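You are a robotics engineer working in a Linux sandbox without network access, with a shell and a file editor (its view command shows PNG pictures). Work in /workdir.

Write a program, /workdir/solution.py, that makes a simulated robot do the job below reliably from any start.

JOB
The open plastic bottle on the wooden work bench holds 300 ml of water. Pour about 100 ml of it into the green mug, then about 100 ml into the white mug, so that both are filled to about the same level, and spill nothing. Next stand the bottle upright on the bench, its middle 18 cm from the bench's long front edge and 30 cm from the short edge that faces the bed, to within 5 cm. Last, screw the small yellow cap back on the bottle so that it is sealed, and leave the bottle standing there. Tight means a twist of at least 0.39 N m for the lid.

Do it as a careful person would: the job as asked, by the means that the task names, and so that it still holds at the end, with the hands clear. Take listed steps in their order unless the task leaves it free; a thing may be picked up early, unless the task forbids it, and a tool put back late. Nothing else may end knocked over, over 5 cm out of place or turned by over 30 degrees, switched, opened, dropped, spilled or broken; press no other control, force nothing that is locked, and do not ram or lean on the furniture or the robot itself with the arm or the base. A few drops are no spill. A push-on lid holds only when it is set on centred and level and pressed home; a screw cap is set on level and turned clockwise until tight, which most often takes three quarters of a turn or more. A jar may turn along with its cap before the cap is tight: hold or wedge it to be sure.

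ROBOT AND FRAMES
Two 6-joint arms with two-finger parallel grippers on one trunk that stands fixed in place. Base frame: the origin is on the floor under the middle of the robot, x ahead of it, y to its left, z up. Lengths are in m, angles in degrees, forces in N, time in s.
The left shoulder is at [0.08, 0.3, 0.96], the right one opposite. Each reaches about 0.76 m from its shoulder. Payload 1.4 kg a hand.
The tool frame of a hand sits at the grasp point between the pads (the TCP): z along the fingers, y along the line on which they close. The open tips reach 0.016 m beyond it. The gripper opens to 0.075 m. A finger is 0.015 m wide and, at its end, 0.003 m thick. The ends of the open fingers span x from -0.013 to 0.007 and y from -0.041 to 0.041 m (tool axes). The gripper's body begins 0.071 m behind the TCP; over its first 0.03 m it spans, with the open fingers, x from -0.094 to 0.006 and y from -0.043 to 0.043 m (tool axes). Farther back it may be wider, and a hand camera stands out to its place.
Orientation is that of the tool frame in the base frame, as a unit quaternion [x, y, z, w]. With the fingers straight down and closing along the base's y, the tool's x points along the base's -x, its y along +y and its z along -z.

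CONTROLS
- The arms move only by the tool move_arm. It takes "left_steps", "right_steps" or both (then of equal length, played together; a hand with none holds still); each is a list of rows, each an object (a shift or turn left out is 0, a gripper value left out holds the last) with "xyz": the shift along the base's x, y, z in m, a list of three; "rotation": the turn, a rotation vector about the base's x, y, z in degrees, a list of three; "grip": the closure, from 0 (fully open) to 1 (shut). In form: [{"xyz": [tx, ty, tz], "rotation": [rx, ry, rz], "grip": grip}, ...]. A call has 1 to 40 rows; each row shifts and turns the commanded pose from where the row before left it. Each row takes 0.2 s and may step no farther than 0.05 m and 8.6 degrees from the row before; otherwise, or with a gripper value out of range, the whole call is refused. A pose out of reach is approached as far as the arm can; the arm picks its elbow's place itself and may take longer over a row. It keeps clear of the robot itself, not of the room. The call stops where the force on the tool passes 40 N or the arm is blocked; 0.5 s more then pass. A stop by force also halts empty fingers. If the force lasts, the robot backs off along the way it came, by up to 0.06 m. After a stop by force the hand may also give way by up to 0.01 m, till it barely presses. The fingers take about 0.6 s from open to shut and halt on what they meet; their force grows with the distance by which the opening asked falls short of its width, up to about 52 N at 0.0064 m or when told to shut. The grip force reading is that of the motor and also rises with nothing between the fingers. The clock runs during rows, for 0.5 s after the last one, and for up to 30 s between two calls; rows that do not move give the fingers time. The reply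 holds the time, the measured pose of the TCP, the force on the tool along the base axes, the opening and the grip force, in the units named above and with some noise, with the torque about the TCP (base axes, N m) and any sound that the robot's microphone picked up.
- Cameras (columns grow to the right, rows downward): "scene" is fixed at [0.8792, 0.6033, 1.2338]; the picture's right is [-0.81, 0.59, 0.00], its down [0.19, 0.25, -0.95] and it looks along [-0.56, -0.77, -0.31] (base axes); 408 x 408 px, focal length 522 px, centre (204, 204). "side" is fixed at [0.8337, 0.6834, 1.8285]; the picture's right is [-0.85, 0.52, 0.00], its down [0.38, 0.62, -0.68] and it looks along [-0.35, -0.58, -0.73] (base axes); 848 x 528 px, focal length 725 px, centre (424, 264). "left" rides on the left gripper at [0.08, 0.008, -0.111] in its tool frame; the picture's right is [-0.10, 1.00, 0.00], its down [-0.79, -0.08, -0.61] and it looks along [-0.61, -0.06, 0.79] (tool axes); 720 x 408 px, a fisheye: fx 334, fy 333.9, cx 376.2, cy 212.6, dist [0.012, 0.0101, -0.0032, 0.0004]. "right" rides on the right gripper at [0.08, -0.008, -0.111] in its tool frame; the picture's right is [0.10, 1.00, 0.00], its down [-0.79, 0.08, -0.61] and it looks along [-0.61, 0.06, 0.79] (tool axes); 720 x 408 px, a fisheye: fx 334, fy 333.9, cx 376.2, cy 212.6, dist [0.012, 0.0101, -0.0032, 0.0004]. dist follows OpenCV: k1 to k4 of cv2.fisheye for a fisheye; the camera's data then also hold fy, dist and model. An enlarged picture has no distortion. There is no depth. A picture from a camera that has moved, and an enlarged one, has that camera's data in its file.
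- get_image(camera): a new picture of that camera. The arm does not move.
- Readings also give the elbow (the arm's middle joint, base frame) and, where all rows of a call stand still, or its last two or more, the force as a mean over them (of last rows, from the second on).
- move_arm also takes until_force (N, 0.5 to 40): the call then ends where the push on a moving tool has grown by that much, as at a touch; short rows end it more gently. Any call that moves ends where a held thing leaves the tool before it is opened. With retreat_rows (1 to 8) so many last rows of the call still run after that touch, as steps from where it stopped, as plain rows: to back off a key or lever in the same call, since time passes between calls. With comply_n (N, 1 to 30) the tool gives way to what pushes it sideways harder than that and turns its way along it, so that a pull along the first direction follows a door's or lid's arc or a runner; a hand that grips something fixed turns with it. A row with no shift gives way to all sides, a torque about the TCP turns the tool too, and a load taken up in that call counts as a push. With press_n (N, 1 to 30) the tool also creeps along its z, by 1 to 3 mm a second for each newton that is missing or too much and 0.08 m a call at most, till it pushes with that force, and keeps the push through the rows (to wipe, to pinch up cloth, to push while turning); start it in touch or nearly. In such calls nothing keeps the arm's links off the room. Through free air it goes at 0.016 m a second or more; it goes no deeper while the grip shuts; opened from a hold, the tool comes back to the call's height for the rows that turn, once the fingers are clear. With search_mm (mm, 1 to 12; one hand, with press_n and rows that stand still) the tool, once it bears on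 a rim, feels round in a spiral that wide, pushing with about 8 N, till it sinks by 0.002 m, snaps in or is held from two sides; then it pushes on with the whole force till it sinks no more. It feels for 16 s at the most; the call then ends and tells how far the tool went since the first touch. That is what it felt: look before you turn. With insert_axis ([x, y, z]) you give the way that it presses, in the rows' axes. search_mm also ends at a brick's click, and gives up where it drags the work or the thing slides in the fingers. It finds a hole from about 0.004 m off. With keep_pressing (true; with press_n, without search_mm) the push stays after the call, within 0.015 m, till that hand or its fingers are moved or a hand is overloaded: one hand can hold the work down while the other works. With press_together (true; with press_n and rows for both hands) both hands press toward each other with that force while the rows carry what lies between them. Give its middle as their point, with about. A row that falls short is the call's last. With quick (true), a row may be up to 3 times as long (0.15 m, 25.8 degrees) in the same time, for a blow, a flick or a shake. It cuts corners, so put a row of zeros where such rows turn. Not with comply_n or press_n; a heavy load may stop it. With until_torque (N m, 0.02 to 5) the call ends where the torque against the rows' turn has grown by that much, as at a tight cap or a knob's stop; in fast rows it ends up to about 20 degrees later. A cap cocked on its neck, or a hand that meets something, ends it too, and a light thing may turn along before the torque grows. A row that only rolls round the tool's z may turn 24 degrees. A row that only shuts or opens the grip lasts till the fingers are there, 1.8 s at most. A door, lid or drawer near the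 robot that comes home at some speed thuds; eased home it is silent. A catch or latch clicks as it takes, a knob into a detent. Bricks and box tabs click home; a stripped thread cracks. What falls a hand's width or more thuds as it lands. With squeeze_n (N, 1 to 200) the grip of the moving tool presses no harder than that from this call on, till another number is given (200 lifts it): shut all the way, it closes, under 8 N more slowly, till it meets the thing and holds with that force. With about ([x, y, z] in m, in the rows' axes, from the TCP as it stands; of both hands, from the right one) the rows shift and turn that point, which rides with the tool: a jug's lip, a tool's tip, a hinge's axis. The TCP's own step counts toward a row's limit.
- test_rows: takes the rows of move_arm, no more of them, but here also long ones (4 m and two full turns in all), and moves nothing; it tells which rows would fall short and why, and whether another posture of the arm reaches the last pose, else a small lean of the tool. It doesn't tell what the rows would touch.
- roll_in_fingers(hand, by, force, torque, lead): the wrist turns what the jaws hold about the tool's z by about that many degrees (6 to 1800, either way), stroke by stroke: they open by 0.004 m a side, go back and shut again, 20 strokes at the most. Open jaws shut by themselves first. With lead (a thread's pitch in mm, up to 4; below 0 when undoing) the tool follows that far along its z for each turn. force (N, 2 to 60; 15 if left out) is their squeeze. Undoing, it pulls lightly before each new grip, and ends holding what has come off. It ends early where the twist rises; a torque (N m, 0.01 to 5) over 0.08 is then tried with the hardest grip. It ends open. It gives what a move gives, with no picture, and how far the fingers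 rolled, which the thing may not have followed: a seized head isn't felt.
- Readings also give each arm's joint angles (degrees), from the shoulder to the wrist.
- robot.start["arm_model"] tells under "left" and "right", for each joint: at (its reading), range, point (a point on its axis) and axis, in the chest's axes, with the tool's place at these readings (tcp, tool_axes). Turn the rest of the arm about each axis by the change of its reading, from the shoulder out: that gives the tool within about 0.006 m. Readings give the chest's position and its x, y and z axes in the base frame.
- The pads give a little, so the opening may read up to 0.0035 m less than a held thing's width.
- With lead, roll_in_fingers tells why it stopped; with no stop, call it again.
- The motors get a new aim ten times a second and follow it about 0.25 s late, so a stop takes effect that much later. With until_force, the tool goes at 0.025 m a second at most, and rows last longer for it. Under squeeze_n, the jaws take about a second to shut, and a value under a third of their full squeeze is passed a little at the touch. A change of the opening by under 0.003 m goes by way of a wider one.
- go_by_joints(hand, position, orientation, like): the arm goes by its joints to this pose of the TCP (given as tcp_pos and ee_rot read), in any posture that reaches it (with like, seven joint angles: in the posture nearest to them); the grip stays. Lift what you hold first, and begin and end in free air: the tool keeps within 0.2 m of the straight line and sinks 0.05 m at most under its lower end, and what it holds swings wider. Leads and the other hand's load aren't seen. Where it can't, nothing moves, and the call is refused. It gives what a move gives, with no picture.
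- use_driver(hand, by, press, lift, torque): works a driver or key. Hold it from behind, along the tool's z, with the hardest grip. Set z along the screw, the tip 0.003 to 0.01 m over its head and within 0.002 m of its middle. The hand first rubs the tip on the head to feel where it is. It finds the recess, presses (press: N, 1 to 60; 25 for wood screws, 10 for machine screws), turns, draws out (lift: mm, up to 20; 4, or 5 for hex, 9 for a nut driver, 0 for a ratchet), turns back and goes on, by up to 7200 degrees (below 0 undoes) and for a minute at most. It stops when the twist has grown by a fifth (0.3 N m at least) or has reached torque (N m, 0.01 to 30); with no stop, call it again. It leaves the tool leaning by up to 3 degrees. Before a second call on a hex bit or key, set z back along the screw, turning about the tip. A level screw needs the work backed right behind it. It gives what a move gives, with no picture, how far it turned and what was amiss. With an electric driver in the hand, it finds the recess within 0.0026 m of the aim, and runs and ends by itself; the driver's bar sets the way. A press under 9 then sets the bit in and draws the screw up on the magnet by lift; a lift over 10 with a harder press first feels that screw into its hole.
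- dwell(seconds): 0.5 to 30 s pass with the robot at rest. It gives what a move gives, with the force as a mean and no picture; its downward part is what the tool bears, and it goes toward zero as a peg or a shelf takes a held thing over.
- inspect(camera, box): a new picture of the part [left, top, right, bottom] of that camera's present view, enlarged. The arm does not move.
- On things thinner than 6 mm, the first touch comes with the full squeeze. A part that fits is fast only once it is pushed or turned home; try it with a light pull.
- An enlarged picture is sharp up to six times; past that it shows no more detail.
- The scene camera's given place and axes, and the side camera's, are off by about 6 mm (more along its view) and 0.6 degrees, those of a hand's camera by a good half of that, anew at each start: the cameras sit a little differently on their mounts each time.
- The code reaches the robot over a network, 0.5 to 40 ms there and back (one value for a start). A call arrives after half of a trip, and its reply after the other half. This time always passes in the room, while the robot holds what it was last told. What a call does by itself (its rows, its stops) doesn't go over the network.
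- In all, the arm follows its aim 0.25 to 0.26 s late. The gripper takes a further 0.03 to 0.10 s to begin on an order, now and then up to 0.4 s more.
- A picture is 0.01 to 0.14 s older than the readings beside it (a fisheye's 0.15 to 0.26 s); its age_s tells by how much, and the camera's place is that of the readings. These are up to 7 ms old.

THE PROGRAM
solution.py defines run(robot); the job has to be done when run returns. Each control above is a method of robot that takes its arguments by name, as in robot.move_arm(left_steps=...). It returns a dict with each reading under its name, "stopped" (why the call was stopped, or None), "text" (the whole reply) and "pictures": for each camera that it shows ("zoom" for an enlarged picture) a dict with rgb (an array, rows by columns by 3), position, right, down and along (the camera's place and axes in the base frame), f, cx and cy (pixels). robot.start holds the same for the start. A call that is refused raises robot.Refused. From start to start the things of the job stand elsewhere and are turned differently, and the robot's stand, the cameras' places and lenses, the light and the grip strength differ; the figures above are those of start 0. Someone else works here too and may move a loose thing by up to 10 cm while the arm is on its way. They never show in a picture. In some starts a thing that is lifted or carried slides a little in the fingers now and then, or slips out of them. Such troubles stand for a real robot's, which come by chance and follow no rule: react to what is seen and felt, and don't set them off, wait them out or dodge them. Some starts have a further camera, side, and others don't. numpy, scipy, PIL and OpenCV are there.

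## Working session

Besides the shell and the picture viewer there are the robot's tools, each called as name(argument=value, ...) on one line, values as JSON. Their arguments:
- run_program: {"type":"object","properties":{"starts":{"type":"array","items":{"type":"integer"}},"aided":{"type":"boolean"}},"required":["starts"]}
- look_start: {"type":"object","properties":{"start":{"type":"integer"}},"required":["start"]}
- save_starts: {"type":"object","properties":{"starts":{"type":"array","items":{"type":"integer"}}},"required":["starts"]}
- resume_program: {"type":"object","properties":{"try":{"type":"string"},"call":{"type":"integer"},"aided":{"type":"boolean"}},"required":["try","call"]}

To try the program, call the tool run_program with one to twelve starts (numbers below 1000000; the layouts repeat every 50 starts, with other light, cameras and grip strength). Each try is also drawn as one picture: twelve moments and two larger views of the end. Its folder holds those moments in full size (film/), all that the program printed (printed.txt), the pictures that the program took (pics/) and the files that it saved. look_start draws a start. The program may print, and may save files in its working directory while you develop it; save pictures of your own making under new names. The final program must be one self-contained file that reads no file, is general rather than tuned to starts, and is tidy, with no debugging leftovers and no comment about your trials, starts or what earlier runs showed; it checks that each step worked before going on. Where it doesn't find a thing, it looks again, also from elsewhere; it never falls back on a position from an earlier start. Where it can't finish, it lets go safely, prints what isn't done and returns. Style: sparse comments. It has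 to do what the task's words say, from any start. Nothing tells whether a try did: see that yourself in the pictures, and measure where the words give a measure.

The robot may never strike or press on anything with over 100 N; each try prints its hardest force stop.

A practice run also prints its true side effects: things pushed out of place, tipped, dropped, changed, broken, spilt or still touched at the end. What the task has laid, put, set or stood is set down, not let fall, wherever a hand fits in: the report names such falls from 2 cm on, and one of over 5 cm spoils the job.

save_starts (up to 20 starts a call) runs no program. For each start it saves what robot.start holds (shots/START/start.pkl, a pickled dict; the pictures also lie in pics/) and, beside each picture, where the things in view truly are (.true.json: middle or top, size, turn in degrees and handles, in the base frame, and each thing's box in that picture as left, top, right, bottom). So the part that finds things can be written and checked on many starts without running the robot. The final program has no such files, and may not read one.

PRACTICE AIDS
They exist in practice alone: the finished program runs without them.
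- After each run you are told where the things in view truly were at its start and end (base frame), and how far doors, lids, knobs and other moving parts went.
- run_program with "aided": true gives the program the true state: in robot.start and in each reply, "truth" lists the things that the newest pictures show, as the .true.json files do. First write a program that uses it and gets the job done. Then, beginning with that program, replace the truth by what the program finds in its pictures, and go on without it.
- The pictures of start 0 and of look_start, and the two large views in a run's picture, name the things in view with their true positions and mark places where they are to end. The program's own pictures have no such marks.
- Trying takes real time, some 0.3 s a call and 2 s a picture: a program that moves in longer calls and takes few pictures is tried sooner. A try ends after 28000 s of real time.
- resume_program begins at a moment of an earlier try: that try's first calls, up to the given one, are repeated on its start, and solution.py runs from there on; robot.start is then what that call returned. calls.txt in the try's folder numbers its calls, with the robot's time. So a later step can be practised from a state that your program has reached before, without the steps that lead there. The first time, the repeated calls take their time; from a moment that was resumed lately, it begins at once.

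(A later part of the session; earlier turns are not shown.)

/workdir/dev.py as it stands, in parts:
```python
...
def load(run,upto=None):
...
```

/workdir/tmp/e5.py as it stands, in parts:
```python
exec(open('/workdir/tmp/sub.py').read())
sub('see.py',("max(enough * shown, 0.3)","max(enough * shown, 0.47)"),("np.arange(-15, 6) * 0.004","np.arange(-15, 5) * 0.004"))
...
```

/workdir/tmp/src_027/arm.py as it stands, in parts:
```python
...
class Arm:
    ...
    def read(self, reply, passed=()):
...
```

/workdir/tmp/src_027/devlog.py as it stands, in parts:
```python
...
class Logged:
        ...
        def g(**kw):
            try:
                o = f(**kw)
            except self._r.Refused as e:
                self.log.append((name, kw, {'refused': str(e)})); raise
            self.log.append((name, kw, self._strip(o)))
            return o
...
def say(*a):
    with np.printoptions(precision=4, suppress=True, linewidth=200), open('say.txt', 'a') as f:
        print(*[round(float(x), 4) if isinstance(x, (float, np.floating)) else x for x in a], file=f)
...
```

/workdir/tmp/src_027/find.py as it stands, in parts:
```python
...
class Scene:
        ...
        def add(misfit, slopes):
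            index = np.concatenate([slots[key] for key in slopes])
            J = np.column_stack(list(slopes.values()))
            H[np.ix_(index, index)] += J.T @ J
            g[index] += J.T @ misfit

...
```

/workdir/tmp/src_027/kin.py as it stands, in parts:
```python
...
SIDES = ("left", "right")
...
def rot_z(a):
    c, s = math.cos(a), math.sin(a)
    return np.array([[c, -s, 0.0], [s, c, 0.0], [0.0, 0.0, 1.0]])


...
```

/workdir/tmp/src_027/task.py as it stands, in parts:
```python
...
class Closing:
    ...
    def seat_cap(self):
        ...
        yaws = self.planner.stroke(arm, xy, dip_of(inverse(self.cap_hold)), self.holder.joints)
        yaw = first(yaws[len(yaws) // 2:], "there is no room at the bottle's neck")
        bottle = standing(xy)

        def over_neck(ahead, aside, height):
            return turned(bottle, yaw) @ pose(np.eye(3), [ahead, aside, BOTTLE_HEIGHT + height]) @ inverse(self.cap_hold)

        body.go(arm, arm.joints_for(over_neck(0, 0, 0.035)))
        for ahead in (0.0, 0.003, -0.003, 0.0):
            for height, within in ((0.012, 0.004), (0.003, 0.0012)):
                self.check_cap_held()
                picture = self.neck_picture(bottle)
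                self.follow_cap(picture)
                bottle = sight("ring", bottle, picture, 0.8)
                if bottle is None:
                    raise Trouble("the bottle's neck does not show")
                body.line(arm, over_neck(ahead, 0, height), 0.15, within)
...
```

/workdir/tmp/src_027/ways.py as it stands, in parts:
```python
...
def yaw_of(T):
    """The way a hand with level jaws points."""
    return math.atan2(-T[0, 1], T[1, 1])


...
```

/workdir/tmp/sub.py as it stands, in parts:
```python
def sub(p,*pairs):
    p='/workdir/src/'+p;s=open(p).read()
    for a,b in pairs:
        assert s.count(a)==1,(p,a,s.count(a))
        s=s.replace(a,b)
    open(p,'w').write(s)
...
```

```bash
cd /workdir && cat > tmp/seat.py <<'EOF'
import re,sys,glob,numpy as np,pickle,math
exec(open('dev.py').read())
num=lambda s:np.array([float(x) for x in re.findall(r'-?\d+\.?\d*(?:e-?\d+)?',s)])
for run in sys.argv[1:]:
    Ls=open(run+'/say.txt').read().split('\n');L=pickle.load(open(run+'/log.pkl','rb'))
    sp=[(k,[a for a in SIDES if a+'_steps' in kw][0]) for k,(n,kw,o) in enumerate(L) if n=='move_arm' and any(len(kw.get(a+'_steps',[]))==40 and np.abs([r['rotation'] for r in kw[a+'_steps']]).max()<0.3 and np.abs([r['xyz'] for r in kw[a+'_steps']]).max()<0.011 for a in SIDES)]
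    out=[];i=0
    for l in Ls:
        if l.startswith('cap '):
            if 'left' in l or 'right' in l: out.append(f"[{l.split()[1][0]} dip{num(l)[4]:.0f}]")
        if l.startswith('hover'): h=num(l)
        if l.startswith('press'): p=num(l)
        if l.startswith('seat'):
            s=num(l);k,a=sp[i];i+=1;yaw=yaw_of(L[k][2]['notes']['tool'][a]);R=rot_z(-yaw)[:2,:2]
            f=lambda v:'(%+.1f %+.1f)'%tuple(1000*R@v)
            if len(h)<13 or len(p)<13: out.append('?');continue
            out.append(f"a{s[0]*1000:+.0f} h{f(h[3:5]-h[8:10])} p{f(p[3:5]-p[8:10])}"+(' IN' if p[5]<0.975 else ' ok' if s[7]<0.975 else ' --')+' |')
    print(run[5:],' '.join(out))
EOF
python3 tmp/seat.py runs/02[567]*
```

```text
025_start201 [l dip42] a+0 h(+0.9 -0.5) p(-1.0 -1.7) ok |
025_start209 [l dip38] a+0 h(+4.2 +0.2) p(+0.7 +0.7) IN |
025_start212 [l dip42] a+0 h(+2.2 -0.3) p(+0.0 +0.0) IN |
025_start213 [l dip42] a+0 h(+3.6 -0.2) p(+1.6 -1.2) ok |
025_start214 [l dip42] a+0 h(-1.3 -0.5) p(-3.6 -0.6) ok |
025_start215 [l dip41] a+0 h(+0.6 +0.8) p(+0.2 -1.4) IN |
025_start216 [l dip42] a+0 h(-1.9 -1.2) p(-1.0 -1.7) ok |
025_start217 [l dip42] a+0 h(+0.0 +0.0) p(-0.5 -0.9) IN |
025_start218 [r dip39] a+0 h(+1.9 +0.7) p(+1.5 +1.6) ok |
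025_start220 [l dip42] a+0 h(+3.6 +0.2) p(+3.1 -0.6) ok |
025_start222 [l dip42] a+0 h(+1.7 -1.0) p(-1.4 -0.4) ok |
025_start248 [l dip42] a+0 h(+0.0 +0.0) p(-0.9 +0.4) IN |
026_start218 [l dip42] a+0 h(+3.1 -0.4) p(+2.7 -1.3) ok |
026_start223 [l dip42] a+0 h(+2.4 -1.7) p(+1.1 -2.0) -- | a+3 h(+5.0 +0.1) p(+5.0 +0.1) -- | a-3 h(-3.0 +0.9) p(-6.6 +1.1) -- | a+0 h(+1.4 +0.2) p(+0.0 +0.0) IN |
026_start225 [l dip42] a+0 h(+4.5 -0.4) p(+3.6 +0.1) ok |
026_start226 [l dip42] a+0 h(+4.0 -0.8) p(+2.7 -1.3) ok |
026_start227 [l dip42] a+0 h(+1.4 +0.4) p(-0.5 -0.9) ok |
026_start228 [l dip42] a+0 h(+3.6 +0.4) p(+2.2 -0.1) ok |
026_start230 [l dip35] a+0 h(-0.8 -0.6) p(-0.8 -0.6) IN |
026_start231 [l dip42] a+0 h(-0.2 +1.4) p(-1.4 -0.2) ok |
026_start232 [l dip42] a+0 h(+0.4 -2.2) p(-1.5 -1.7) ok |
026_start233 [l dip42] a+0 h(+0.9 -0.4) p(-0.4 -0.9) ok |
026_start235 [l dip42] a+0 h(+3.9 -1.3) p(+2.9 -1.2) -- | a+3 h(+6.9 -1.5) p(+5.8 -3.4) -- | a-3 h(+0.9 -1.1) p(-0.1 -2.0) ok |
026_start237 [r dip42] a+0 h(+3.0 -0.9) p(+1.4 +0.2) -- | a+3 h(+6.4 +0.4) p(+4.7 +1.6) -- | a-3 h(+1.4 +0.2) p(-1.4 -0.2) IN |
027_start226 [l dip42] a+0 h(+2.2 +0.2) p(+2.2 +0.2) ok |
027_start230 [l dip36] a+0 h(-0.6 +0.8) p(-1.2 +1.6) ok |
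027_start238 [l dip42] a+0 h(-0.4 -0.9) p(-1.3 -0.5) ok |
027_start239 [r dip39] a+0 h(+3.6 -0.2) p(+3.1 +0.7) ok |
027_start240 [l dip42] a+0 h(+1.4 +0.2) p(+0.0 +0.0) IN |
027_start241 [l dip42] a+0 h(+0.9 -0.4) p(+0.9 -0.4) ok |
027_start242 [l dip42] a+0 h(+0.8 -0.6) p(-0.6 -0.8) ok |
027_start243 [l dip42] a+0 h(+2.2 +0.1) p(+2.2 +0.1) ok |
027_start244 [l dip37] a+0 h(+2.8 +0.1) p(+2.8 +0.1) ok |
027_start246 [l dip42] a+0 h(+7.8 +0.0) p(+9.2 -0.1) -- | a+3 h(+8.6 +0.7) p(+7.8 +0.0) -- | a-3 h(+2.2 +0.5) p(+2.8 -0.2) -- | a+0 h(+4.2 -0.4) p(+2.8 -0.3) -- | [l dip42] a+0 h(+3.6 +0.4) p(+3.6 +0.4) -- | a+3 h(+7.3 +2.2) p(+6.5 +1.5) -- | a-3 h(-0.1 -1.4) p(+0.6 -0.8) IN |
027_start247 [l dip42] a+0 h(+0.9 -0.4) p(-0.8 -1.8) ok |
027_start249 [l dip42] a+0 h(+0.0 +0.0) p(+0.9 -0.5) IN |
```

View /workdir/tmp/m.png

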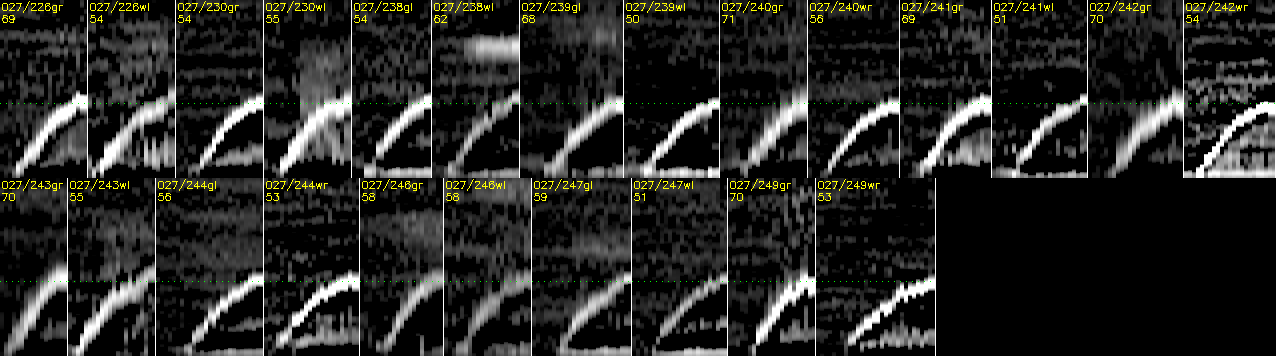

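```bash
cd /workdir && python3 - <<'EOF'
exec(open('/workdir/tmp/sub.py').read())
sub('task.py',('for ahead in (0.0, 0.003, -0.003, 0.0):','for ahead in (-0.001, -0.004, 0.0015, -0.007):'))
EOF
cat src/pic.py src/find.py; sed -n 255,280p src/task.py
```

```text
def camera_pose(data):
    R = Rotation.from_matrix(np.c_[data["right"], data["down"], data["along"]]).as_matrix()
    return pose(R, data["position"])


def box_corners(xs, ys, zs):
    return np.array([[x, y, z] for x in xs for y in ys for z in zs], float)


def hand_solids(opening):
    """Convex pieces of a gripper, as corner points in its tool frame."""
    half = opening / 2
    fingers = [np.r_[box_corners((-0.004, 0.007), (s * half, s * (half + 0.003)), (0.016,)),
                     box_corners((-0.08, 0.008), (s * (half + 0.002), s * (half + 0.025)), (-0.052, -0.068))]
               for s in (1, -1)]
    return fingers + [box_corners((-0.094, 0.006), (-0.045, 0.045), (-0.062, -0.09))]


def sample(image, uv):
    shape = uv.shape[:-1]
    flat = np.ascontiguousarray(uv, np.float32).reshape(-1, 2)
    count = len(flat)
    flat = np.pad(flat, ((0, 1024 - count % 1024), (0, 0))).reshape(-1, 1024, 2)
    out = cv2.remap(image, flat, None, cv2.INTER_LINEAR, borderMode=cv2.BORDER_CONSTANT)
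    return out.reshape((-1,) + image.shape[2:])[:count].reshape(shape + image.shape[2:])


def ramp(x, low, high):
    return np.clip((x - low) / (high - low), 0, 1)


def colour_classes(tint):
    """How far a tint counts as wood, green, pale and yellow."""
    red, blue, light = np.moveaxis(tint, -1, 0)
    green = ramp(-red - 0.45 * blue, 0.15, 0.3) * ramp(-red, 0.17, 0.3)
    pale = ramp(blue, 0.25, 0.45) * ramp(-red, -0.02, 0.08) * (1 - green)
    yellow = ramp(-blue, 0.2, 0.45) * ramp(red, -0.3, -0.2) * ramp(light, -0.8, -0.5)
    wood = ramp(-blue, -0.5, -0.3) * ramp(-np.abs(red), -0.25, -0.15) * ramp(light, -0.9, -0.6)
    return np.stack([wood, green, pale, yellow], -1)


class Picture:
    """A hand camera's picture, with the pose that the camera truly had."""

    def __init__(self, data, arm, other, depth=math.inf):
        self.rgb = np.asarray(data["rgb"], np.float32)
        self.dist = data.get("dist")
        scale = 0.5 if self.dist is None else 1.0
        self.rgb = cv2.resize(self.rgb, None, fx=scale, fy=scale, interpolation=cv2.INTER_AREA)
        self.smooth = cv2.GaussianBlur(self.rgb, (0, 0), 0.8)
        self.focal = np.array([data["f"], data.get("fy", data["f"])]) * scale
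        self.centre = np.array([data["cx"], data["cy"]]) * scale - 0.5
        self.given = camera_pose(data)
        self.arm, self.other, self.depth = arm, other, depth
        self.q, self.play, self.load, self.opening = arm.q.copy(), arm.play.copy(), arm.load, arm.opening
        self.other_q, self.other_opening, self.other_held = other.q.copy(), other.opening, other.held
        self.T = arm.camera(self)[0]

    @property
    def eye(self):
        return self.T[:3, 3]

    @property
    def tool(self):
        return self.T @ inverse(self.arm.mount)

    def stretch(self, angle):
        return 1 + np.polyval(list(self.dist[::-1]) + [0], angle * angle)

    def project(self, points):
        d = (np.asarray(points) - self.eye) @ self.T[:3, :3]
        if self.dist is None:
            return d[..., :2] / np.maximum(d[..., 2:], 1e-4) * self.focal + self.centre
        r = np.hypot(d[..., 0], d[..., 1]) + 1e-12
        angle = np.minimum(np.arctan2(r, d[..., 2]), 2.0)
        return d[..., :2] * (angle * self.stretch(angle) / r)[..., None] * self.focal + self.centre

    def bearings(self, uv):
        xy = (np.asarray(uv, float) - self.centre) / self.focal
        r = np.linalg.norm(xy, axis=-1, keepdims=True) + 1e-12
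        angle = np.arctan(r)
        if self.dist is not None:
            for _ in range(8):
                angle = r / self.stretch(angle)
        return np.concatenate([xy / r * np.sin(angle), np.cos(angle)], -1)

    def pixel_size(self, points):
        return np.linalg.norm(points - self.eye, axis=-1) / self.focal[0]

    def paint(self, mask, corners):
        """Blank out what of a convex solid lies nearer than the picture's subject."""
        t = np.linspace(0, 1, 9)[:, None, None, None]
        points = (corners[:, None] * t + corners[None] * (1 - t)).reshape(-1, 3)
        rays = points - self.eye
        points = points[(unit(rays) @ self.T[:3, 2] > 0.05) & (np.linalg.norm(rays, axis=1) < self.depth)]
        if len(points) > 2:
            uv = np.clip(self.project(points), -30000, 30000).round().astype(np.int32)
            cv2.fillConvexPoly(mask, cv2.convexHull(uv), 0)

    @cached_property
    def clear(self):
        """1 where the picture shows the room rather than the robot."""
        rows, cols = self.rgb.shape[:2]
        mask = np.ones((rows, cols), np.uint8)
        if self.dist is not None:
            v, u = np.ogrid[:rows, :cols]
            mask[np.hypot(u - self.centre[0], v - self.centre[1]) > 1.1 * self.focal[0]] = 0
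        for solid in hand_solids(self.opening):
            self.paint(mask, apply(self.tool, solid))
        joints = self.other_q + self.other.model[:6]
        tool, points = self.other.tool_at(joints), chain(self.other.side, joints)[1]
        wrist = box_corners((-0.085, -0.015), (-0.03, 0.03), (-0.09, -0.2))
        camera = box_corners((-0.02, 0.102), (-0.012, 0.012), (-0.108, -0.134))
        held = [ball[:3] + box_corners(*[(-0.8 * ball[3], 0.8 * ball[3])] * 3) for ball in self.other_held]
        for solid in hand_solids(self.other_opening) + [wrist, camera] + held:
            self.paint(mask, apply(tool, solid))
        ball = box_corners(*[(-0.033, 0.033)] * 3)
        for a, b in zip(points[1:4], points[2:5]):
            self.paint(mask, np.r_[a + ball, b + ball])
        size = 5 if self.dist is None else 21
        mask = cv2.erode(mask, cv2.getStructuringElement(cv2.MORPH_ELLIPSE, (size, size)))
        mask[:2] = mask[-2:] = mask[:, :2] = mask[:, -2:] = 0
        return mask

    def shows(self, uv):
        return sample(self.clear, uv) > 0

    def tint(self, rgb):
        """Log colour relative to the bench top: redness, blueness and brightness."""
        haze = 0.12 * self.arm.wood[1]
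        return np.log((rgb + haze) / (self.arm.wood + haze)) @ np.float32([[1, 0, 0], [-1, -1, 1], [0, 1, 0]])

    def colours_at(self, points):
        """Colour classes at points in space, and whether the picture shows them."""
        uv = self.project(points)
        return colour_classes(self.tint(sample(self.smooth, uv))), self.shows(uv)

    @cached_property
    def lines(self):
        """Straight edges: the normal of each one's plane of sight, its direction and its length."""
        grey = self.smooth @ np.float32([0.5, 0.4, 0.1])
        grey = (255 * np.clip(grey / np.percentile(grey, 99), 0, 1) ** 0.7).astype(np.uint8)
        ends = cv2.createLineSegmentDetector(cv2.LSD_REFINE_STD, 0.8, 0.6, 1.2).detect(grey)[0]
        ends = np.zeros((0, 2, 2)) if ends is None else ends.reshape(-1, 2, 2)
        length = np.linalg.norm(ends[:, 0] - ends[:, 1], axis=1)
        keep = (length > 16) & self.shows(ends.mean(1))
        a, b = self.bearings(ends[keep, 0]), self.bearings(ends[keep, 1])
        return unit(np.cross(a, b)), unit(b - a), length[keep]

    def match(self, points, normals, contrast, slack):
        """Seek the picture's edge near each outline point.

        Returns its offset along the normal, a robust weight, whether the point is in view, and whether it fits.
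        """
        pixel = self.pixel_size(points)
        reach = max(3, math.ceil(slack / pixel.mean()))
        steps = np.arange(-reach - 3, reach + 3.1, 0.5)
        uv = self.project(points[:, None] + normals[:, None] * (pixel[:, None] * steps)[..., None])
        rgb, shown = sample(self.smooth, uv), self.shows(uv)
        inner, outer = (rgb[:, :-12] + rgb[:, 3:-9]) / 2, (rgb[:, 9:-3] + rgb[:, 12:]) / 2
        shown = shown[:, :-12] & shown[:, 12:]
        drop = contrast(self.tint(inner), self.tint(outer)) * shown
        best = (np.sqrt(drop.clip(0)) * (1 - 0.3 * (steps[6:-6] / reach) ** 2)).argmax(1)
        change = (outer - inner)[np.arange(len(best)), best]
        slope = (np.gradient(rgb, axis=1) * change[:, None]).sum(2).clip(0) ** 2
        offset = steps[best + 6]
        for _ in range(3):
            window = slope * np.exp(-((steps - offset[:, None]) / 2.0) ** 2) + 1e-9
            offset = window @ steps / window.sum(1)
        seen = shown[:, 2 * reach]
        found = seen & (drop.max(1) > 1) & (np.abs(offset) < reach)
        weight = found / (1 + (offset / (0.3 * reach)) ** 2) / (0.8 * pixel)
        return offset * pixel, weight, seen, found & (np.abs(offset) < 1.5)


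BENCH_Z = 0.76
GOAL = (0.18, 0.30)
MUGS = ("green mug", "white mug")
THINGS = (*MUGS, "bottle", "cap")
WOOD, GREEN, PALE, YELLOW = np.eye(4)
MUG_RADIUS, MUG_HEIGHT = 0.039, 0.095
MUG_FLOOR, ML_PER_METRE = 0.0065, 3700.0
BOTTLE_RADIUS, BOTTLE_HEIGHT = 0.032, 0.213
CAP_RADIUS, CAP_HEIGHT = 0.016, 0.013
FINGERTIPS = np.array([[0.006, 0.039, 0.0155], [0.006, -0.039, 0.0155]])
# How far a thing's pose may differ from what is expected: turn and shift, in its own axes.
STANDING = np.array([0.003, 0.003, 0.001, 0.03, 0.03, 0.001])
NEARBY = np.array([0.003, 0.003, 0.001, 0.006, 0.006, 0.004])
IN_JAWS = np.array([0.02, 0.1, 0.001, 0.02, 0.003, 0.02])
FOUND = 0.42


def greener(inner, outer):
    return (outer - inner)[..., 0] / 0.12


def paler(inner, outer):
    return (inner - outer) @ [-2.5, 5.0, 0.0]


def yellower(inner, outer):
    return (outer - inner)[..., 1] / 0.2


def darker(inner, outer):
    return (outer - inner) @ [4.0, -2.0, 4.0]


def unlike(inner, outer):
    return np.linalg.norm(inner - outer, axis=-1) / 0.15


def woodier(inner, outer):
    return (colour_classes(inner) - colour_classes(outer)) @ WOOD / 0.45


# Profiles as (radius, height) corners, and how each stands out from what lies behind it.
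MUG_PROFILE = [(0.0368, 0.0015), (0.0378, 0.0025), (0.0396, 0.093), (0.039, 0.0944), (0.0376, 0.095)]
LOOKS = {"green mug": (MUG_PROFILE, greener),
         "white mug": (MUG_PROFILE, paler),
         "label": ([(0.031, 0.0635), (0.031, 0.113)], paler),
         "ring": ([(0.0156, 0.1965), (0.0156, 0.2005)], yellower),
         "cap": ([(0.0158, 0.0), (0.0156, 0.0108), (0.0142, 0.0125)], yellower),
         "capped neck": ([(0.0154, 0.206), (0.0154, 0.215)], unlike)}


def circle_points(radius, height, turn):
    return np.stack(np.broadcast_arrays(radius * np.cos(turn), radius * np.sin(turn), height), -1)


def outline(profile, T, eye, count=48):
    """Silhouette of a convex solid of revolution: points and outward normals."""
    turn = np.linspace(0, 2 * math.pi, 72, endpoint=False)
    points = apply(T, np.concatenate([circle_points(r, z, turn) for r, z in profile]))
    ahead = unit(points.mean(0) - eye)
    across = unit(np.cross(ahead, T[:3, 2] + 1e-3))
    flat = (points - eye) @ np.c_[across, np.cross(ahead, across)] / ((points - eye) @ ahead)[:, None]
    hull = cv2.convexHull(flat.astype(np.float32), returnPoints=False).ravel()
    hull = np.r_[hull, hull[0]]
    run = np.r_[0, np.cumsum(np.linalg.norm(np.diff(flat[hull], axis=0), axis=1))]
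    at = np.interp((np.arange(count) + 0.5) / count * run[-1], run, np.arange(len(run)))
    a, b = points[hull[at.astype(int)]], points[hull[at.astype(int) + 1]]
    edge = a + (b - a) * (at % 1)[:, None]
    return edge, unit(np.cross(b - a, edge - eye))


def band_contours(profile, T, eye, contrasts):
    """The near side of a band round the bottle: its lower edge, its upper edge and its two ends."""
    (radius, low), (_, high) = profile
    local = apply(inverse(T), eye)
    facing, half = math.atan2(local[1], local[0]), math.acos(min(radius / math.hypot(*local[:2]), 0.9))
    parts = []
    for height, sense in ((low, -1), (high, 1)):
        arc = apply(T, circle_points(radius, height, facing + np.linspace(-0.85, 0.85, 24) * half))
        parts.append((arc, sense * unit(np.cross(np.gradient(arc, axis=0), arc - eye))))
    ends = circle_points(radius, np.linspace(low, high, 12)[2:-2, None], facing + np.array([-half, half])).reshape(-1, 3)
    parts.append((apply(T, ends), unit(ends * [1, 1, 0]) @ T[:3, :3].T))
    return [(*part, contrast) for part, contrast in zip(parts, contrasts)]


def contours(name, T, picture):
    """Edges that a thing should show, each as points, outward normals and a contrast."""
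    if name == "bottle":
        return contours("label", T, picture) + contours("ring", T, picture)
    profile, contrast = LOOKS[name]
    if name == "capped neck":
        return contours("ring", T, picture) + 2 * band_contours(profile, T, picture.eye, [contrast] * 3)[2:]
    if name in ("label", "ring") and picture.dist is None:
        return band_contours(profile, T, picture.eye, [darker, darker, unlike] if name == "label" else [yellower] * 3)
    pixels = profile[0][0] / picture.pixel_size(apply(T, profile[0][1] * UP))
    return [(*outline(profile, T, picture.eye, int(np.clip(1.5 * pixels, 16, 80))), contrast)]


def fit_pose(name, T, picture, spread, slack):
    """Pull a thing's outline onto a picture's edges.

    Returns its pose, the share of the outline that fits, and the share that is in view.
    """
    expected, axes = T, np.kron(np.eye(2), T[:3, :3]) / spread
    for reach in slack * np.array([1, 1, 0.5, 0.5, 0.25, 0.25, 0, 0]):
        H, g = axes @ axes.T, axes @ axes.T @ pose_difference(expected, T)
        results = []
        for points, normals, contrast in contours(name, T, picture):
            offset, weight, seen, fits = picture.match(points, normals, contrast, reach)
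            weight = weight / (2 + 600 * reach)
            J = np.c_[np.cross(points - T[:3, 3], normals), normals] * weight[:, None]
            H, g = H + J.T @ J, g + J.T @ (offset * weight)
            results.append([fits, seen])
        T = shifted(T, np.linalg.solve(H, g))
    return (T, *np.concatenate(results, axis=1).mean(1))


def standing(xy):
    return pose(np.eye(3), [xy[0], xy[1], BENCH_Z])


def probes(name):
    """Colour tests round a standing thing: toward the camera, sideways, height, class weights."""
    if name == "cap":
        around = ((0.04, 0), (-0.04, 0), (0, 0.028), (0, -0.028))
        return [(0, 0, 0.011, 4 * YELLOW)] + [(near, side, 0.007, -YELLOW) for near, side in around]
    if name == "bottle":
        tests = [(0.018, s * 0.025, z, PALE) for s in (-1, 1) for z in (0.07, 0.1)]
        tests += [(0, s * 0.04, z, -0.5 * PALE) for s in (-1, 1) for z in (0.07, 0.1)]
        return tests + [(-0.02, 0, 0.108, PALE), (0.03, 0, 0.07, PALE), (0, 0, 0.185, -PALE), (0.032, 0, 0.045, -PALE)]
    wall = GREEN if name == "green mug" else PALE
    tests = [(0.03, s * 0.025, z, wall) for s in (-1, 1) for z in (0.02, 0.045, 0.075)]
    tests += [(0, s * 0.052, z, -wall) for s in (-1, 1) for z in (0.03, 0.07)]
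    return tests + [(-0.015, 0, 0.095, 2 * PALE), (-0.045, 0, 0.108, -2 * PALE), (0.055, 0, 0, -2 * wall)]


def likeness(name, pictures, places):
    tests = probes(name)
    near, side, height = np.array([test[:3] for test in tests]).T
    weights = np.array([test[3] for test in tests])
    total, count = 0.0, 0.0
    for picture in pictures:
        toward = unit(picture.eye[:2] - places)[:, None]
        xy = places[:, None] + near[:, None] * toward + side[:, None] * (toward[..., ::-1] * [-1, 1])
        colours, seen = picture.colours_at(np.dstack([xy, BENCH_Z + height + 0 * xy[..., 0]]))
        total = total + seen * (colours * weights).sum(2)
        count = count + seen
    return (total / (count + 0.1 * len(pictures))).sum(1) / weights.max(1).clip(0).sum()


def grid(xs, ys, step):
    return np.stack(np.meshgrid(np.arange(*xs, step), np.arange(*ys, step)), -1).reshape(-1, 2)


def fingertip_bearings(pictures):
    """Directions from a hand's camera to its two fingertips, which stay dark while the background changes."""
    lens = pictures[0]
    red = np.percentile([picture.smooth[..., 0] for picture in pictures], 70, axis=0).astype(np.float32)
    window = np.dstack(np.meshgrid(*[np.arange(-26, 26, 0.2)] * 2))
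    tips = []
    for uv in lens.project(apply(lens.tool, FINGERTIPS)):
        patch = sample(red, uv + window)
        blobs = ndimage.label(patch < (np.percentile(patch, 2) + np.median(patch)) / 2)[0]
        finger = window[blobs == 1 + np.bincount(blobs[-1], minlength=2)[1:].argmax()]
        top = finger[:, 1].min()
        tips.append(uv + [finger[finger[:, 1] < top + 1.5, 0].mean(), top])
    return lens.bearings(tips)


class Scene:
    """The bench and the things that stand on it, as the hand cameras' pictures show them."""

    def __init__(self, arms):
        self.arms = arms
        self.yaw = 0.0
        self.edges = None
        self.place = {}
        self.glimpsed = {}
        self.handle = {}
        self.scores = {}  #DEV

    def on_bench(self, front, end):
        """Point of the bench top at these distances from the front edge and from the end by the bed."""
        local = np.stack(np.broadcast_arrays(self.edges[0] + front, self.edges[1] + end, BENCH_Z), -1)
        return local @ rot_z(self.yaw).T

    @property
    def goal(self):
        return self.on_bench(*GOAL)[:2]

    def learn_wood(self, pictures):
        spots = box_corners(np.arange(0.4, 0.7, 0.02), np.arange(-0.2, 0.4, 0.02), [BENCH_Z])
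        for arm in self.arms.values():
            views = [(picture, picture.project(spots)) for picture in pictures if picture.arm is arm]
            arm.wood = np.median(np.concatenate([sample(p.smooth, uv)[p.shows(uv)] for p, uv in views]), axis=0)

    def find_yaw(self, pictures):
        normals = np.concatenate([p.lines[0] @ p.T[:3, :3].T for p in pictures])
        lengths = np.concatenate([p.lines[2] for p in pictures]) * (np.abs(normals[:, 2]) > 0.15)
        self.yaw = np.angle(lengths ** 2 @ np.exp(4j * np.arctan2(normals[:, 1], normals[:, 0]))) / 4

    def find_edges(self, pictures):
        """Find the bench's front edge and its right end, the one that faces the bed."""
        axes = rot_z(self.yaw)
        edges, scores = [], []
        for k, across in enumerate((np.arange(0.12, 0.5, 0.004), np.arange(-0.6, -0.1, 0.004))):
            along = np.arange(edges[0] + 0.02, edges[0] + 0.3, 0.01) if k else np.arange(-0.2, 0.5, 0.01)
            points = across[:, None, None] * axes[:, k] + along[:, None] * axes[:, 1 - k] + BENCH_Z * UP
            total, count = 0.0, 0.0
            for picture in pictures:
                colours, seen = picture.colours_at(points)
                seen = seen[4:] & seen[:-4] & (across[2:-2, None] < picture.eye @ axes[:, k])
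                total = total + ((colours[4:] - colours[:-4]) @ WOOD * seen).sum(1)
                count = count + seen.sum(1)
            score = ndimage.uniform_filter1d(total / (count + 15), 3)
            edges.append(across[2 + score.argmax()])
            scores.append(score.max())
        self.edges = np.array(edges) if min(scores) > 0.2 else None

    def measure(self, name, xy, pictures, slack=0.012):
        """Where a thing stands near xy and how well its outline fits there, from 0 to 1."""
        fits = [fit_pose(name, standing(xy), picture, STANDING, slack) for picture in pictures]
        places, good, shown = (np.array(part) for part in zip(*[(T[:2, 3], *shares) for T, *shares in fits]))
        weights = good ** 4 + 1e-9
        return weights @ places / weights.sum(), good.sum() / (shown.sum() + 0.2)

    def search(self, name, pictures, near=None):
        """The place where a thing's colours and outline fit best, and how well, from 0 to 1."""
        places = self.on_bench(*grid((0.01, 0.56), (0.01, 0.9), 0.008).T)[:, :2]
        if near is not None:
            places = places[np.linalg.norm(places - near, axis=1) < 0.11]
        for other, xy in self.place.items():
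            if other != name and "cap" not in (name, other):
                places = places[np.linalg.norm(places - xy, axis=1) > 0.06]
        scores = likeness(name, pictures, places)
        best = (None, 0.0)
        for _ in range(6):
            peak = places[scores.argmax()]
            scores[np.linalg.norm(places - peak, axis=1) < 0.04] = -1
            around = peak + grid((-0.012, 0.013), (-0.012, 0.013), 0.002)
            fine = likeness(name, pictures, around)
            if fine.max() > max(0.15, best[1] ** 2):
                xy, share = self.measure(name, around[fine >= fine.max() - 0.03].mean(0), pictures)
                best = max(best, (xy, math.sqrt(fine.max() * share)), key=lambda found: found[1])
        return best

    def locate(self, name, pictures, anywhere=False):
        """Where the pictures show a thing that was found before, or None."""
        xy, share = self.measure(name, self.place[name], pictures)
        score = math.sqrt(max(likeness(name, pictures, xy[None])[0], 0) * share)
        if score < 0.55:
            elsewhere, better = self.search(name, pictures, None if anywhere else self.place[name])
            if better > score + 0.1:
                xy, score = elsewhere, better
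        self.scores[name] = (round(score, 2), round(1000 * float(np.linalg.norm(xy - self.place[name]))))  #DEV
        return xy if score > (FOUND if np.linalg.norm(xy - self.place[name]) < 0.009 else 0.55) else None

    def find_handle(self, name, pictures):
        turn = np.radians(np.arange(0, 360, 5))
        points = circle_points(np.array([0.06, 0.07, 0.071, 0.06]), [0.079, 0.066, 0.05, 0.03], turn[:, None])
        total, count = 0.0, 2.0
        for picture in pictures:
            colours, seen = picture.colours_at(apply(standing(self.place[name]), points))
            total = total + (colours @ (GREEN if name == "green mug" else PALE) * seen).sum(1)
            count = count + seen.sum(1)
        self.handle[name] = turn[ndimage.uniform_filter1d(total / count, 3, mode="wrap").argmax()]

    def line_terms(self, picture, slack):
        """Furniture edges run along the bench's sides or upright: misfits and their derivatives."""
        normal, along, length = picture.lines
        normal, along = normal @ picture.T[:3, :3].T, along @ picture.T[:3, :3].T
        axes = rot_z(self.yaw)
        lever = np.maximum(np.abs(along @ axes), 0.2)
        best = (np.abs(normal @ axes) / lever).argmin(1)
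        lever, axes = lever[np.arange(len(best)), best], axes.T[best]
        misfit = (normal * axes).sum(1) / lever
        noise = np.hypot(0.002, 0.35 / length)
        weight = 1 / noise / (1 + (misfit / np.maximum(2 * noise, slack)) ** 2)
        return misfit * weight, np.cross(normal, axes) * (weight / lever)[:, None]

    def landmarks(self, picture):
        for name, xy in self.place.items():
            for part in contours(name, standing(xy), picture):
                yield (name, *part)
        for k in range(2 * (self.edges is not None)):
            inward, along = rot_z(self.yaw).T[[k, 1 - k]]
            run = np.arange(0.02, (0.9, 0.42)[k], 0.015)
            points = self.on_bench(run * k, run * (1 - k))
            if picture.eye @ inward > self.edges[k] + 0.01:
                yield k, points, unit(np.cross(points - picture.eye, along)) * (2 * k - 1), woodier

    def calibrate(self, pictures, slacks):
        """Fit the arms' models, the pictures' poses, the bench and the things' places all together."""
        sizes = {**dict.fromkeys(pictures, 6), **dict.fromkeys(self.place, 2), "yaw": 1, 0: 1, 1: 1,
                 **dict.fromkeys(self.arms.values(), len(MODEL_PRIOR))}
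        ends = np.cumsum(list(sizes.values()))
        slots = {key: np.arange(end - size, end) for (key, size), end in zip(sizes.items(), ends)}
        tie = 1 / np.repeat([math.radians(0.05), 0.0004], 3)
        tips = {arm: fingertip_bearings([p for p in pictures if p.arm is arm]) for arm in self.arms.values()}

        def add(misfit, slopes):
            index = np.concatenate([slots[key] for key in slopes])
            J = np.column_stack(list(slopes.values()))
            H[np.ix_(index, index)] += J.T @ J
            g[index] += J.T @ misfit

        for slack in slacks:
            H, g = 100.0 * np.eye(ends[-1]), np.zeros(ends[-1])
            for arm in self.arms.values():
                add(arm.prior @ arm.model, {arm: arm.prior})
                for tip, bearing in zip(apply(inverse(arm.mount), FINGERTIPS), tips[arm]):
                    across = (np.eye(3) - np.outer(bearing, bearing)) / 0.0003
                    add(across @ tip, {arm: np.c_[np.zeros((3, 6)), np.cross(across, tip), -across, np.zeros((3, 3))]})
            for picture in pictures:
                expected, slope = picture.arm.camera(picture)
                add(tie * pose_difference(picture.T, expected), {picture: np.diag(tie), picture.arm: -slope * tie[:, None]})
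                misfit, slope = self.line_terms(picture, 2 * slack)
                add(misfit, {picture: np.c_[slope, 0 * slope], "yaw": -slope[:, 2]})
                for key, points, normals, contrast in self.landmarks(picture):
                    offset, weight = picture.match(points, normals, contrast, slack)[:2]
                    push = normals * weight[:, None]
                    slopes = {picture: np.c_[np.cross(points - picture.eye, push), push]}
                    if key in self.place:
                        slopes[key] = -push[:, :2]
                    else:
                        slopes.update({key: -push @ rot_z(self.yaw)[:, key], "yaw": np.cross(push, points)[:, 2]})
                    add(offset * weight, slopes)
            step = -np.linalg.solve(H, g)
            self.yaw += step[slots["yaw"]][0]
            for picture in pictures:
                picture.T = shifted(picture.T, step[slots[picture]])
            for name in self.place:
                self.place[name] = self.place[name] + step[slots[name]]
            for arm in self.arms.values():
                arm.model += step[slots[arm]]
            if self.edges is not None:
                self.edges += step[np.r_[slots[0], slots[1]]]
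                body.go(body.other(arm), view)
                body.robot.checkpoint("pour", (self, name, way, portion))  #DEV
                Pour(self, name, way).run(portion)
                body.go_home(body.other(arm))
                return
        raise Slipped(f"this grip gives no way to pour into the {name}")

    def place_bottle(self):
        """Stand the bottle at its place, unless it is there already."""
        scene = self.scene
        if self.carrier or np.linalg.norm(scene.place["bottle"] - scene.goal) > 0.043:
            xy = self.planner.final_place(scene.goal)
            arms = [(arm is self.carrier, arm) for arm in self.arms if self.planner.bottle_grips(arm, xy, [self.hold_for(arm)])]
            self.take_bottle(first(best_first(arms), "the bottle's place is out of reach"))
            self.stand_bottle(xy)
        if np.linalg.norm(scene.place["bottle"] - scene.goal) > 0.043:
            raise Trouble("the bottle does not stand at its place")

    def recover(self, trouble):
        """Get the hands into a known state and look at the bench again."""
        if self.carrier and isinstance(trouble, Slipped):
            self.rescue_bottle()
        elif self.carrier:
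            self.check_hold()
        self.closing.back_off()
        for arm in self.free_arms:
```

```bash
cd /workdir && cat > final.sh <<'EOF'
#!/bin/bash
cd /workdir; cat src/kin.py src/arm.py src/pic.py src/find.py src/plan.py src/ways.py src/see.py src/task.py | grep -v '#DEV$' > ${1:-solution.py}; python3 -m py_compile ${1:-solution.py}
EOF
chmod +x final.sh; ./final.sh tmp/final.py; cat > tmp/lint.py <<'EOF'
import ast,re,sys,builtins,collections
s=open('tmp/final.py').read();t=ast.parse(s)
loads=collections.Counter();attrs=collections.Counter()
for n in ast.walk(t):
    if isinstance(n,ast.Name) and isinstance(n.ctx,ast.Load): loads[n.id]+=1
    if isinstance(n,ast.Attribute) and isinstance(n.ctx,ast.Load): attrs[n.attr]+=1
top=set()
for n in t.body:
    if isinstance(n,(ast.FunctionDef,ast.ClassDef)): top.add(n.name)
    elif isinstance(n,ast.Assign): top|={x.id for a in n.targets for x in ast.walk(a) if isinstance(x,ast.Name)}
    elif isinstance(n,(ast.Import,ast.ImportFrom)): top|={a.asname or a.name for a in n.names}
print('unused top',[x for x in top if not loads[x]])
for c in t.body:
    if isinstance(c,ast.ClassDef):
        print(c.name,'unused',[m.name for m in c.body if isinstance(m,ast.FunctionDef) and not attrs[m.name] and m.name!='__init__'],{n.attr for n in ast.walk(c) if isinstance(n,ast.Attribute) and isinstance(n.ctx,ast.Store) and not attrs[n.attr]})
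for f in ast.walk(t):
    if isinstance(f,ast.FunctionDef):
        st={n.id for n in ast.walk(f) if isinstance(n,ast.Name) and isinstance(n.ctx,ast.Store)}|{a.arg for g in ast.walk(f) if isinstance(g,ast.arguments) for a in g.args+[x for x in (g.vararg,g.kwarg) if x]}|{g.name for g in ast.walk(f) if isinstance(g,(ast.FunctionDef,ast.ExceptHandler))}
        ld={n.id for n in ast.walk(f) if isinstance(n,ast.Name) and isinstance(n.ctx,ast.Load)}
        un=st-ld-{'_','self',f.name,None};und=ld-st-top-set(dir(builtins));sh=(st-{f.name})&top
        if un or und or sh: print(f.name,'unused',un,'undefined',und,'shadows',sh)
L=s.split('\n');print(len(L),'lines; docstrings',s.count('"""')//2,'comments',sum(l.strip().startswith('#') for l in L),'long',sum(len(l)>120 for l in L))
for i,l in enumerate(L):
    if len(l)>120: print(i+1,len(l),l)
EOF
python3 tmp/lint.py
```

```text
unused top []
Arm unused [] {'squeeze'}
Picture unused [] set()
Scene unused [] set()
Trouble unused [] set()
Slipped unused [] set()
Blocked unused [] set()
Missing unused [] set()
Body unused [] set()
PourWay unused [] set()
Planner unused [] set()
Gauge unused [] set()
Job unused [] set()
Pour unused [] set()
Closing unused [] set()
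outline unused set() undefined set() shadows {'run'}
landmarks unused set() undefined set() shadows {'run'}
send unused set() undefined set() shadows {'first'}
screw_cap unused {'stroke'} undefined set() shadows set()
add unused set() undefined {'H', 'slots', 'g'} shadows set()
over_neck unused set() undefined {'bottle', 'yaw', 'self'} shadows set()
2016 lines; docstrings 100 comments 9 long 20
491 121     ends = circle_points(radius, np.linspace(low, high, 12)[2:-2, None], facing + np.array([-half, half])).reshape(-1, 3)
724 124                 add(tie * pose_difference(picture.T, expected), {picture: np.diag(tie), picture.arm: -slope * tie[:, None]})
803 125     return np.minimum(gap_to_box(points, (-1.0, -0.45, 0.0), (0.16, 0.45, 0.92)), gap_to_post(points, (0.0, 0.0), 0.05, 2.0))
970 132             return np.minimum(gap_to_post(centres, xy, BOTTLE_RADIUS, 0.16), gap_to_post(centres, xy, 0.019, BOTTLE_HEIGHT + 0.004))
980 129         return {**gaps, **{f"glimpsed {name}": self.gap_to_thing(centres, name, xy) for name, xy in self.scene.glimpsed.items()}}
998 121             gaps["other arm"] = (np.linalg.norm(centres[:, None] - theirs, axis=2) - sizes).min(1) - 0.01 - self.wariness
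1057 132 WAYS_OFF = [[(0.045, 0), (0.085, 0.02)], [(0.035, 0.035), (0.085, 0.05)], [(0.03, 0.05), (0.07, 0.08)], [(0.03, 0.16)], [(0, 0.16)]]
1183 123                     options.append((min(room[0], 0.25) + 15 * min(room[1], 0.025) - abs(dip - 0.72) - 0.05 * abs(turn), T))
1196 121                     options.append((min(room[0], 0.25) + 15 * min(room[1], 0.025) + 0.1 * dip, (arm, T, moved(T, pull))))
1300 130         for lift, shift, rank in sorted(options, key=lambda option: 4 * option[0] + np.linalg.norm(option[1]) + 0.04 * option[2]):
1348 129     shifts = [picture.T[:3, :2] @ shift for shift in grid((-0.012, 0.013), (-0.012, 0.013), 0.006) if math.hypot(*shift) < 0.014]
1393 129         return np.log(sample(picture.smooth, uv) + 4) @ [1, 0, -1], seen & picture.shows(uv) & in_sight(picture.eye, wall, balls)
1576 125         self.grip_bottle(arm, first(self.planner.bottle_grips(arm, place["bottle"], CARRYING), "the bottle is out of reach"))
1616 126         on_bench = bottle[2, 3] < BENCH_Z + 0.005 and bottle[2, 2] > math.cos(0.09) and self.planner.over_bench(bottle[:2, 3])
1670 128             arms = [(arm is self.carrier, arm) for arm in self.arms if self.planner.bottle_grips(arm, xy, [self.hold_for(arm)])]
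1730 121         self.body.move(self.arm, self.body.trace(self.arm, [moved(T @ inverse(hold), self.drift) for T in poses]), speed)
1900 121             return turned(bottle, yaw) @ pose(np.eye(3), [ahead, aside, BOTTLE_HEIGHT + height]) @ inverse(self.cap_hold)
1922 123                 self.cap_on, self.cap_hold, arm.held = np.r_[(ring + cap)[:2, 3] / 2, ring[2, 3] + CAP_SEAT], None, NOTHING
1942 125         about = [arm.torque[2] + np.cross(arm.tool[:3, 3] - self.cap_on, arm.force)[2] for arm in (self.capper, self.holder)]
2012 125         print(f"The bottle stands {100 * np.linalg.norm(job.scene.place['bottle'] - job.scene.goal):.1f} cm from its place.")
```

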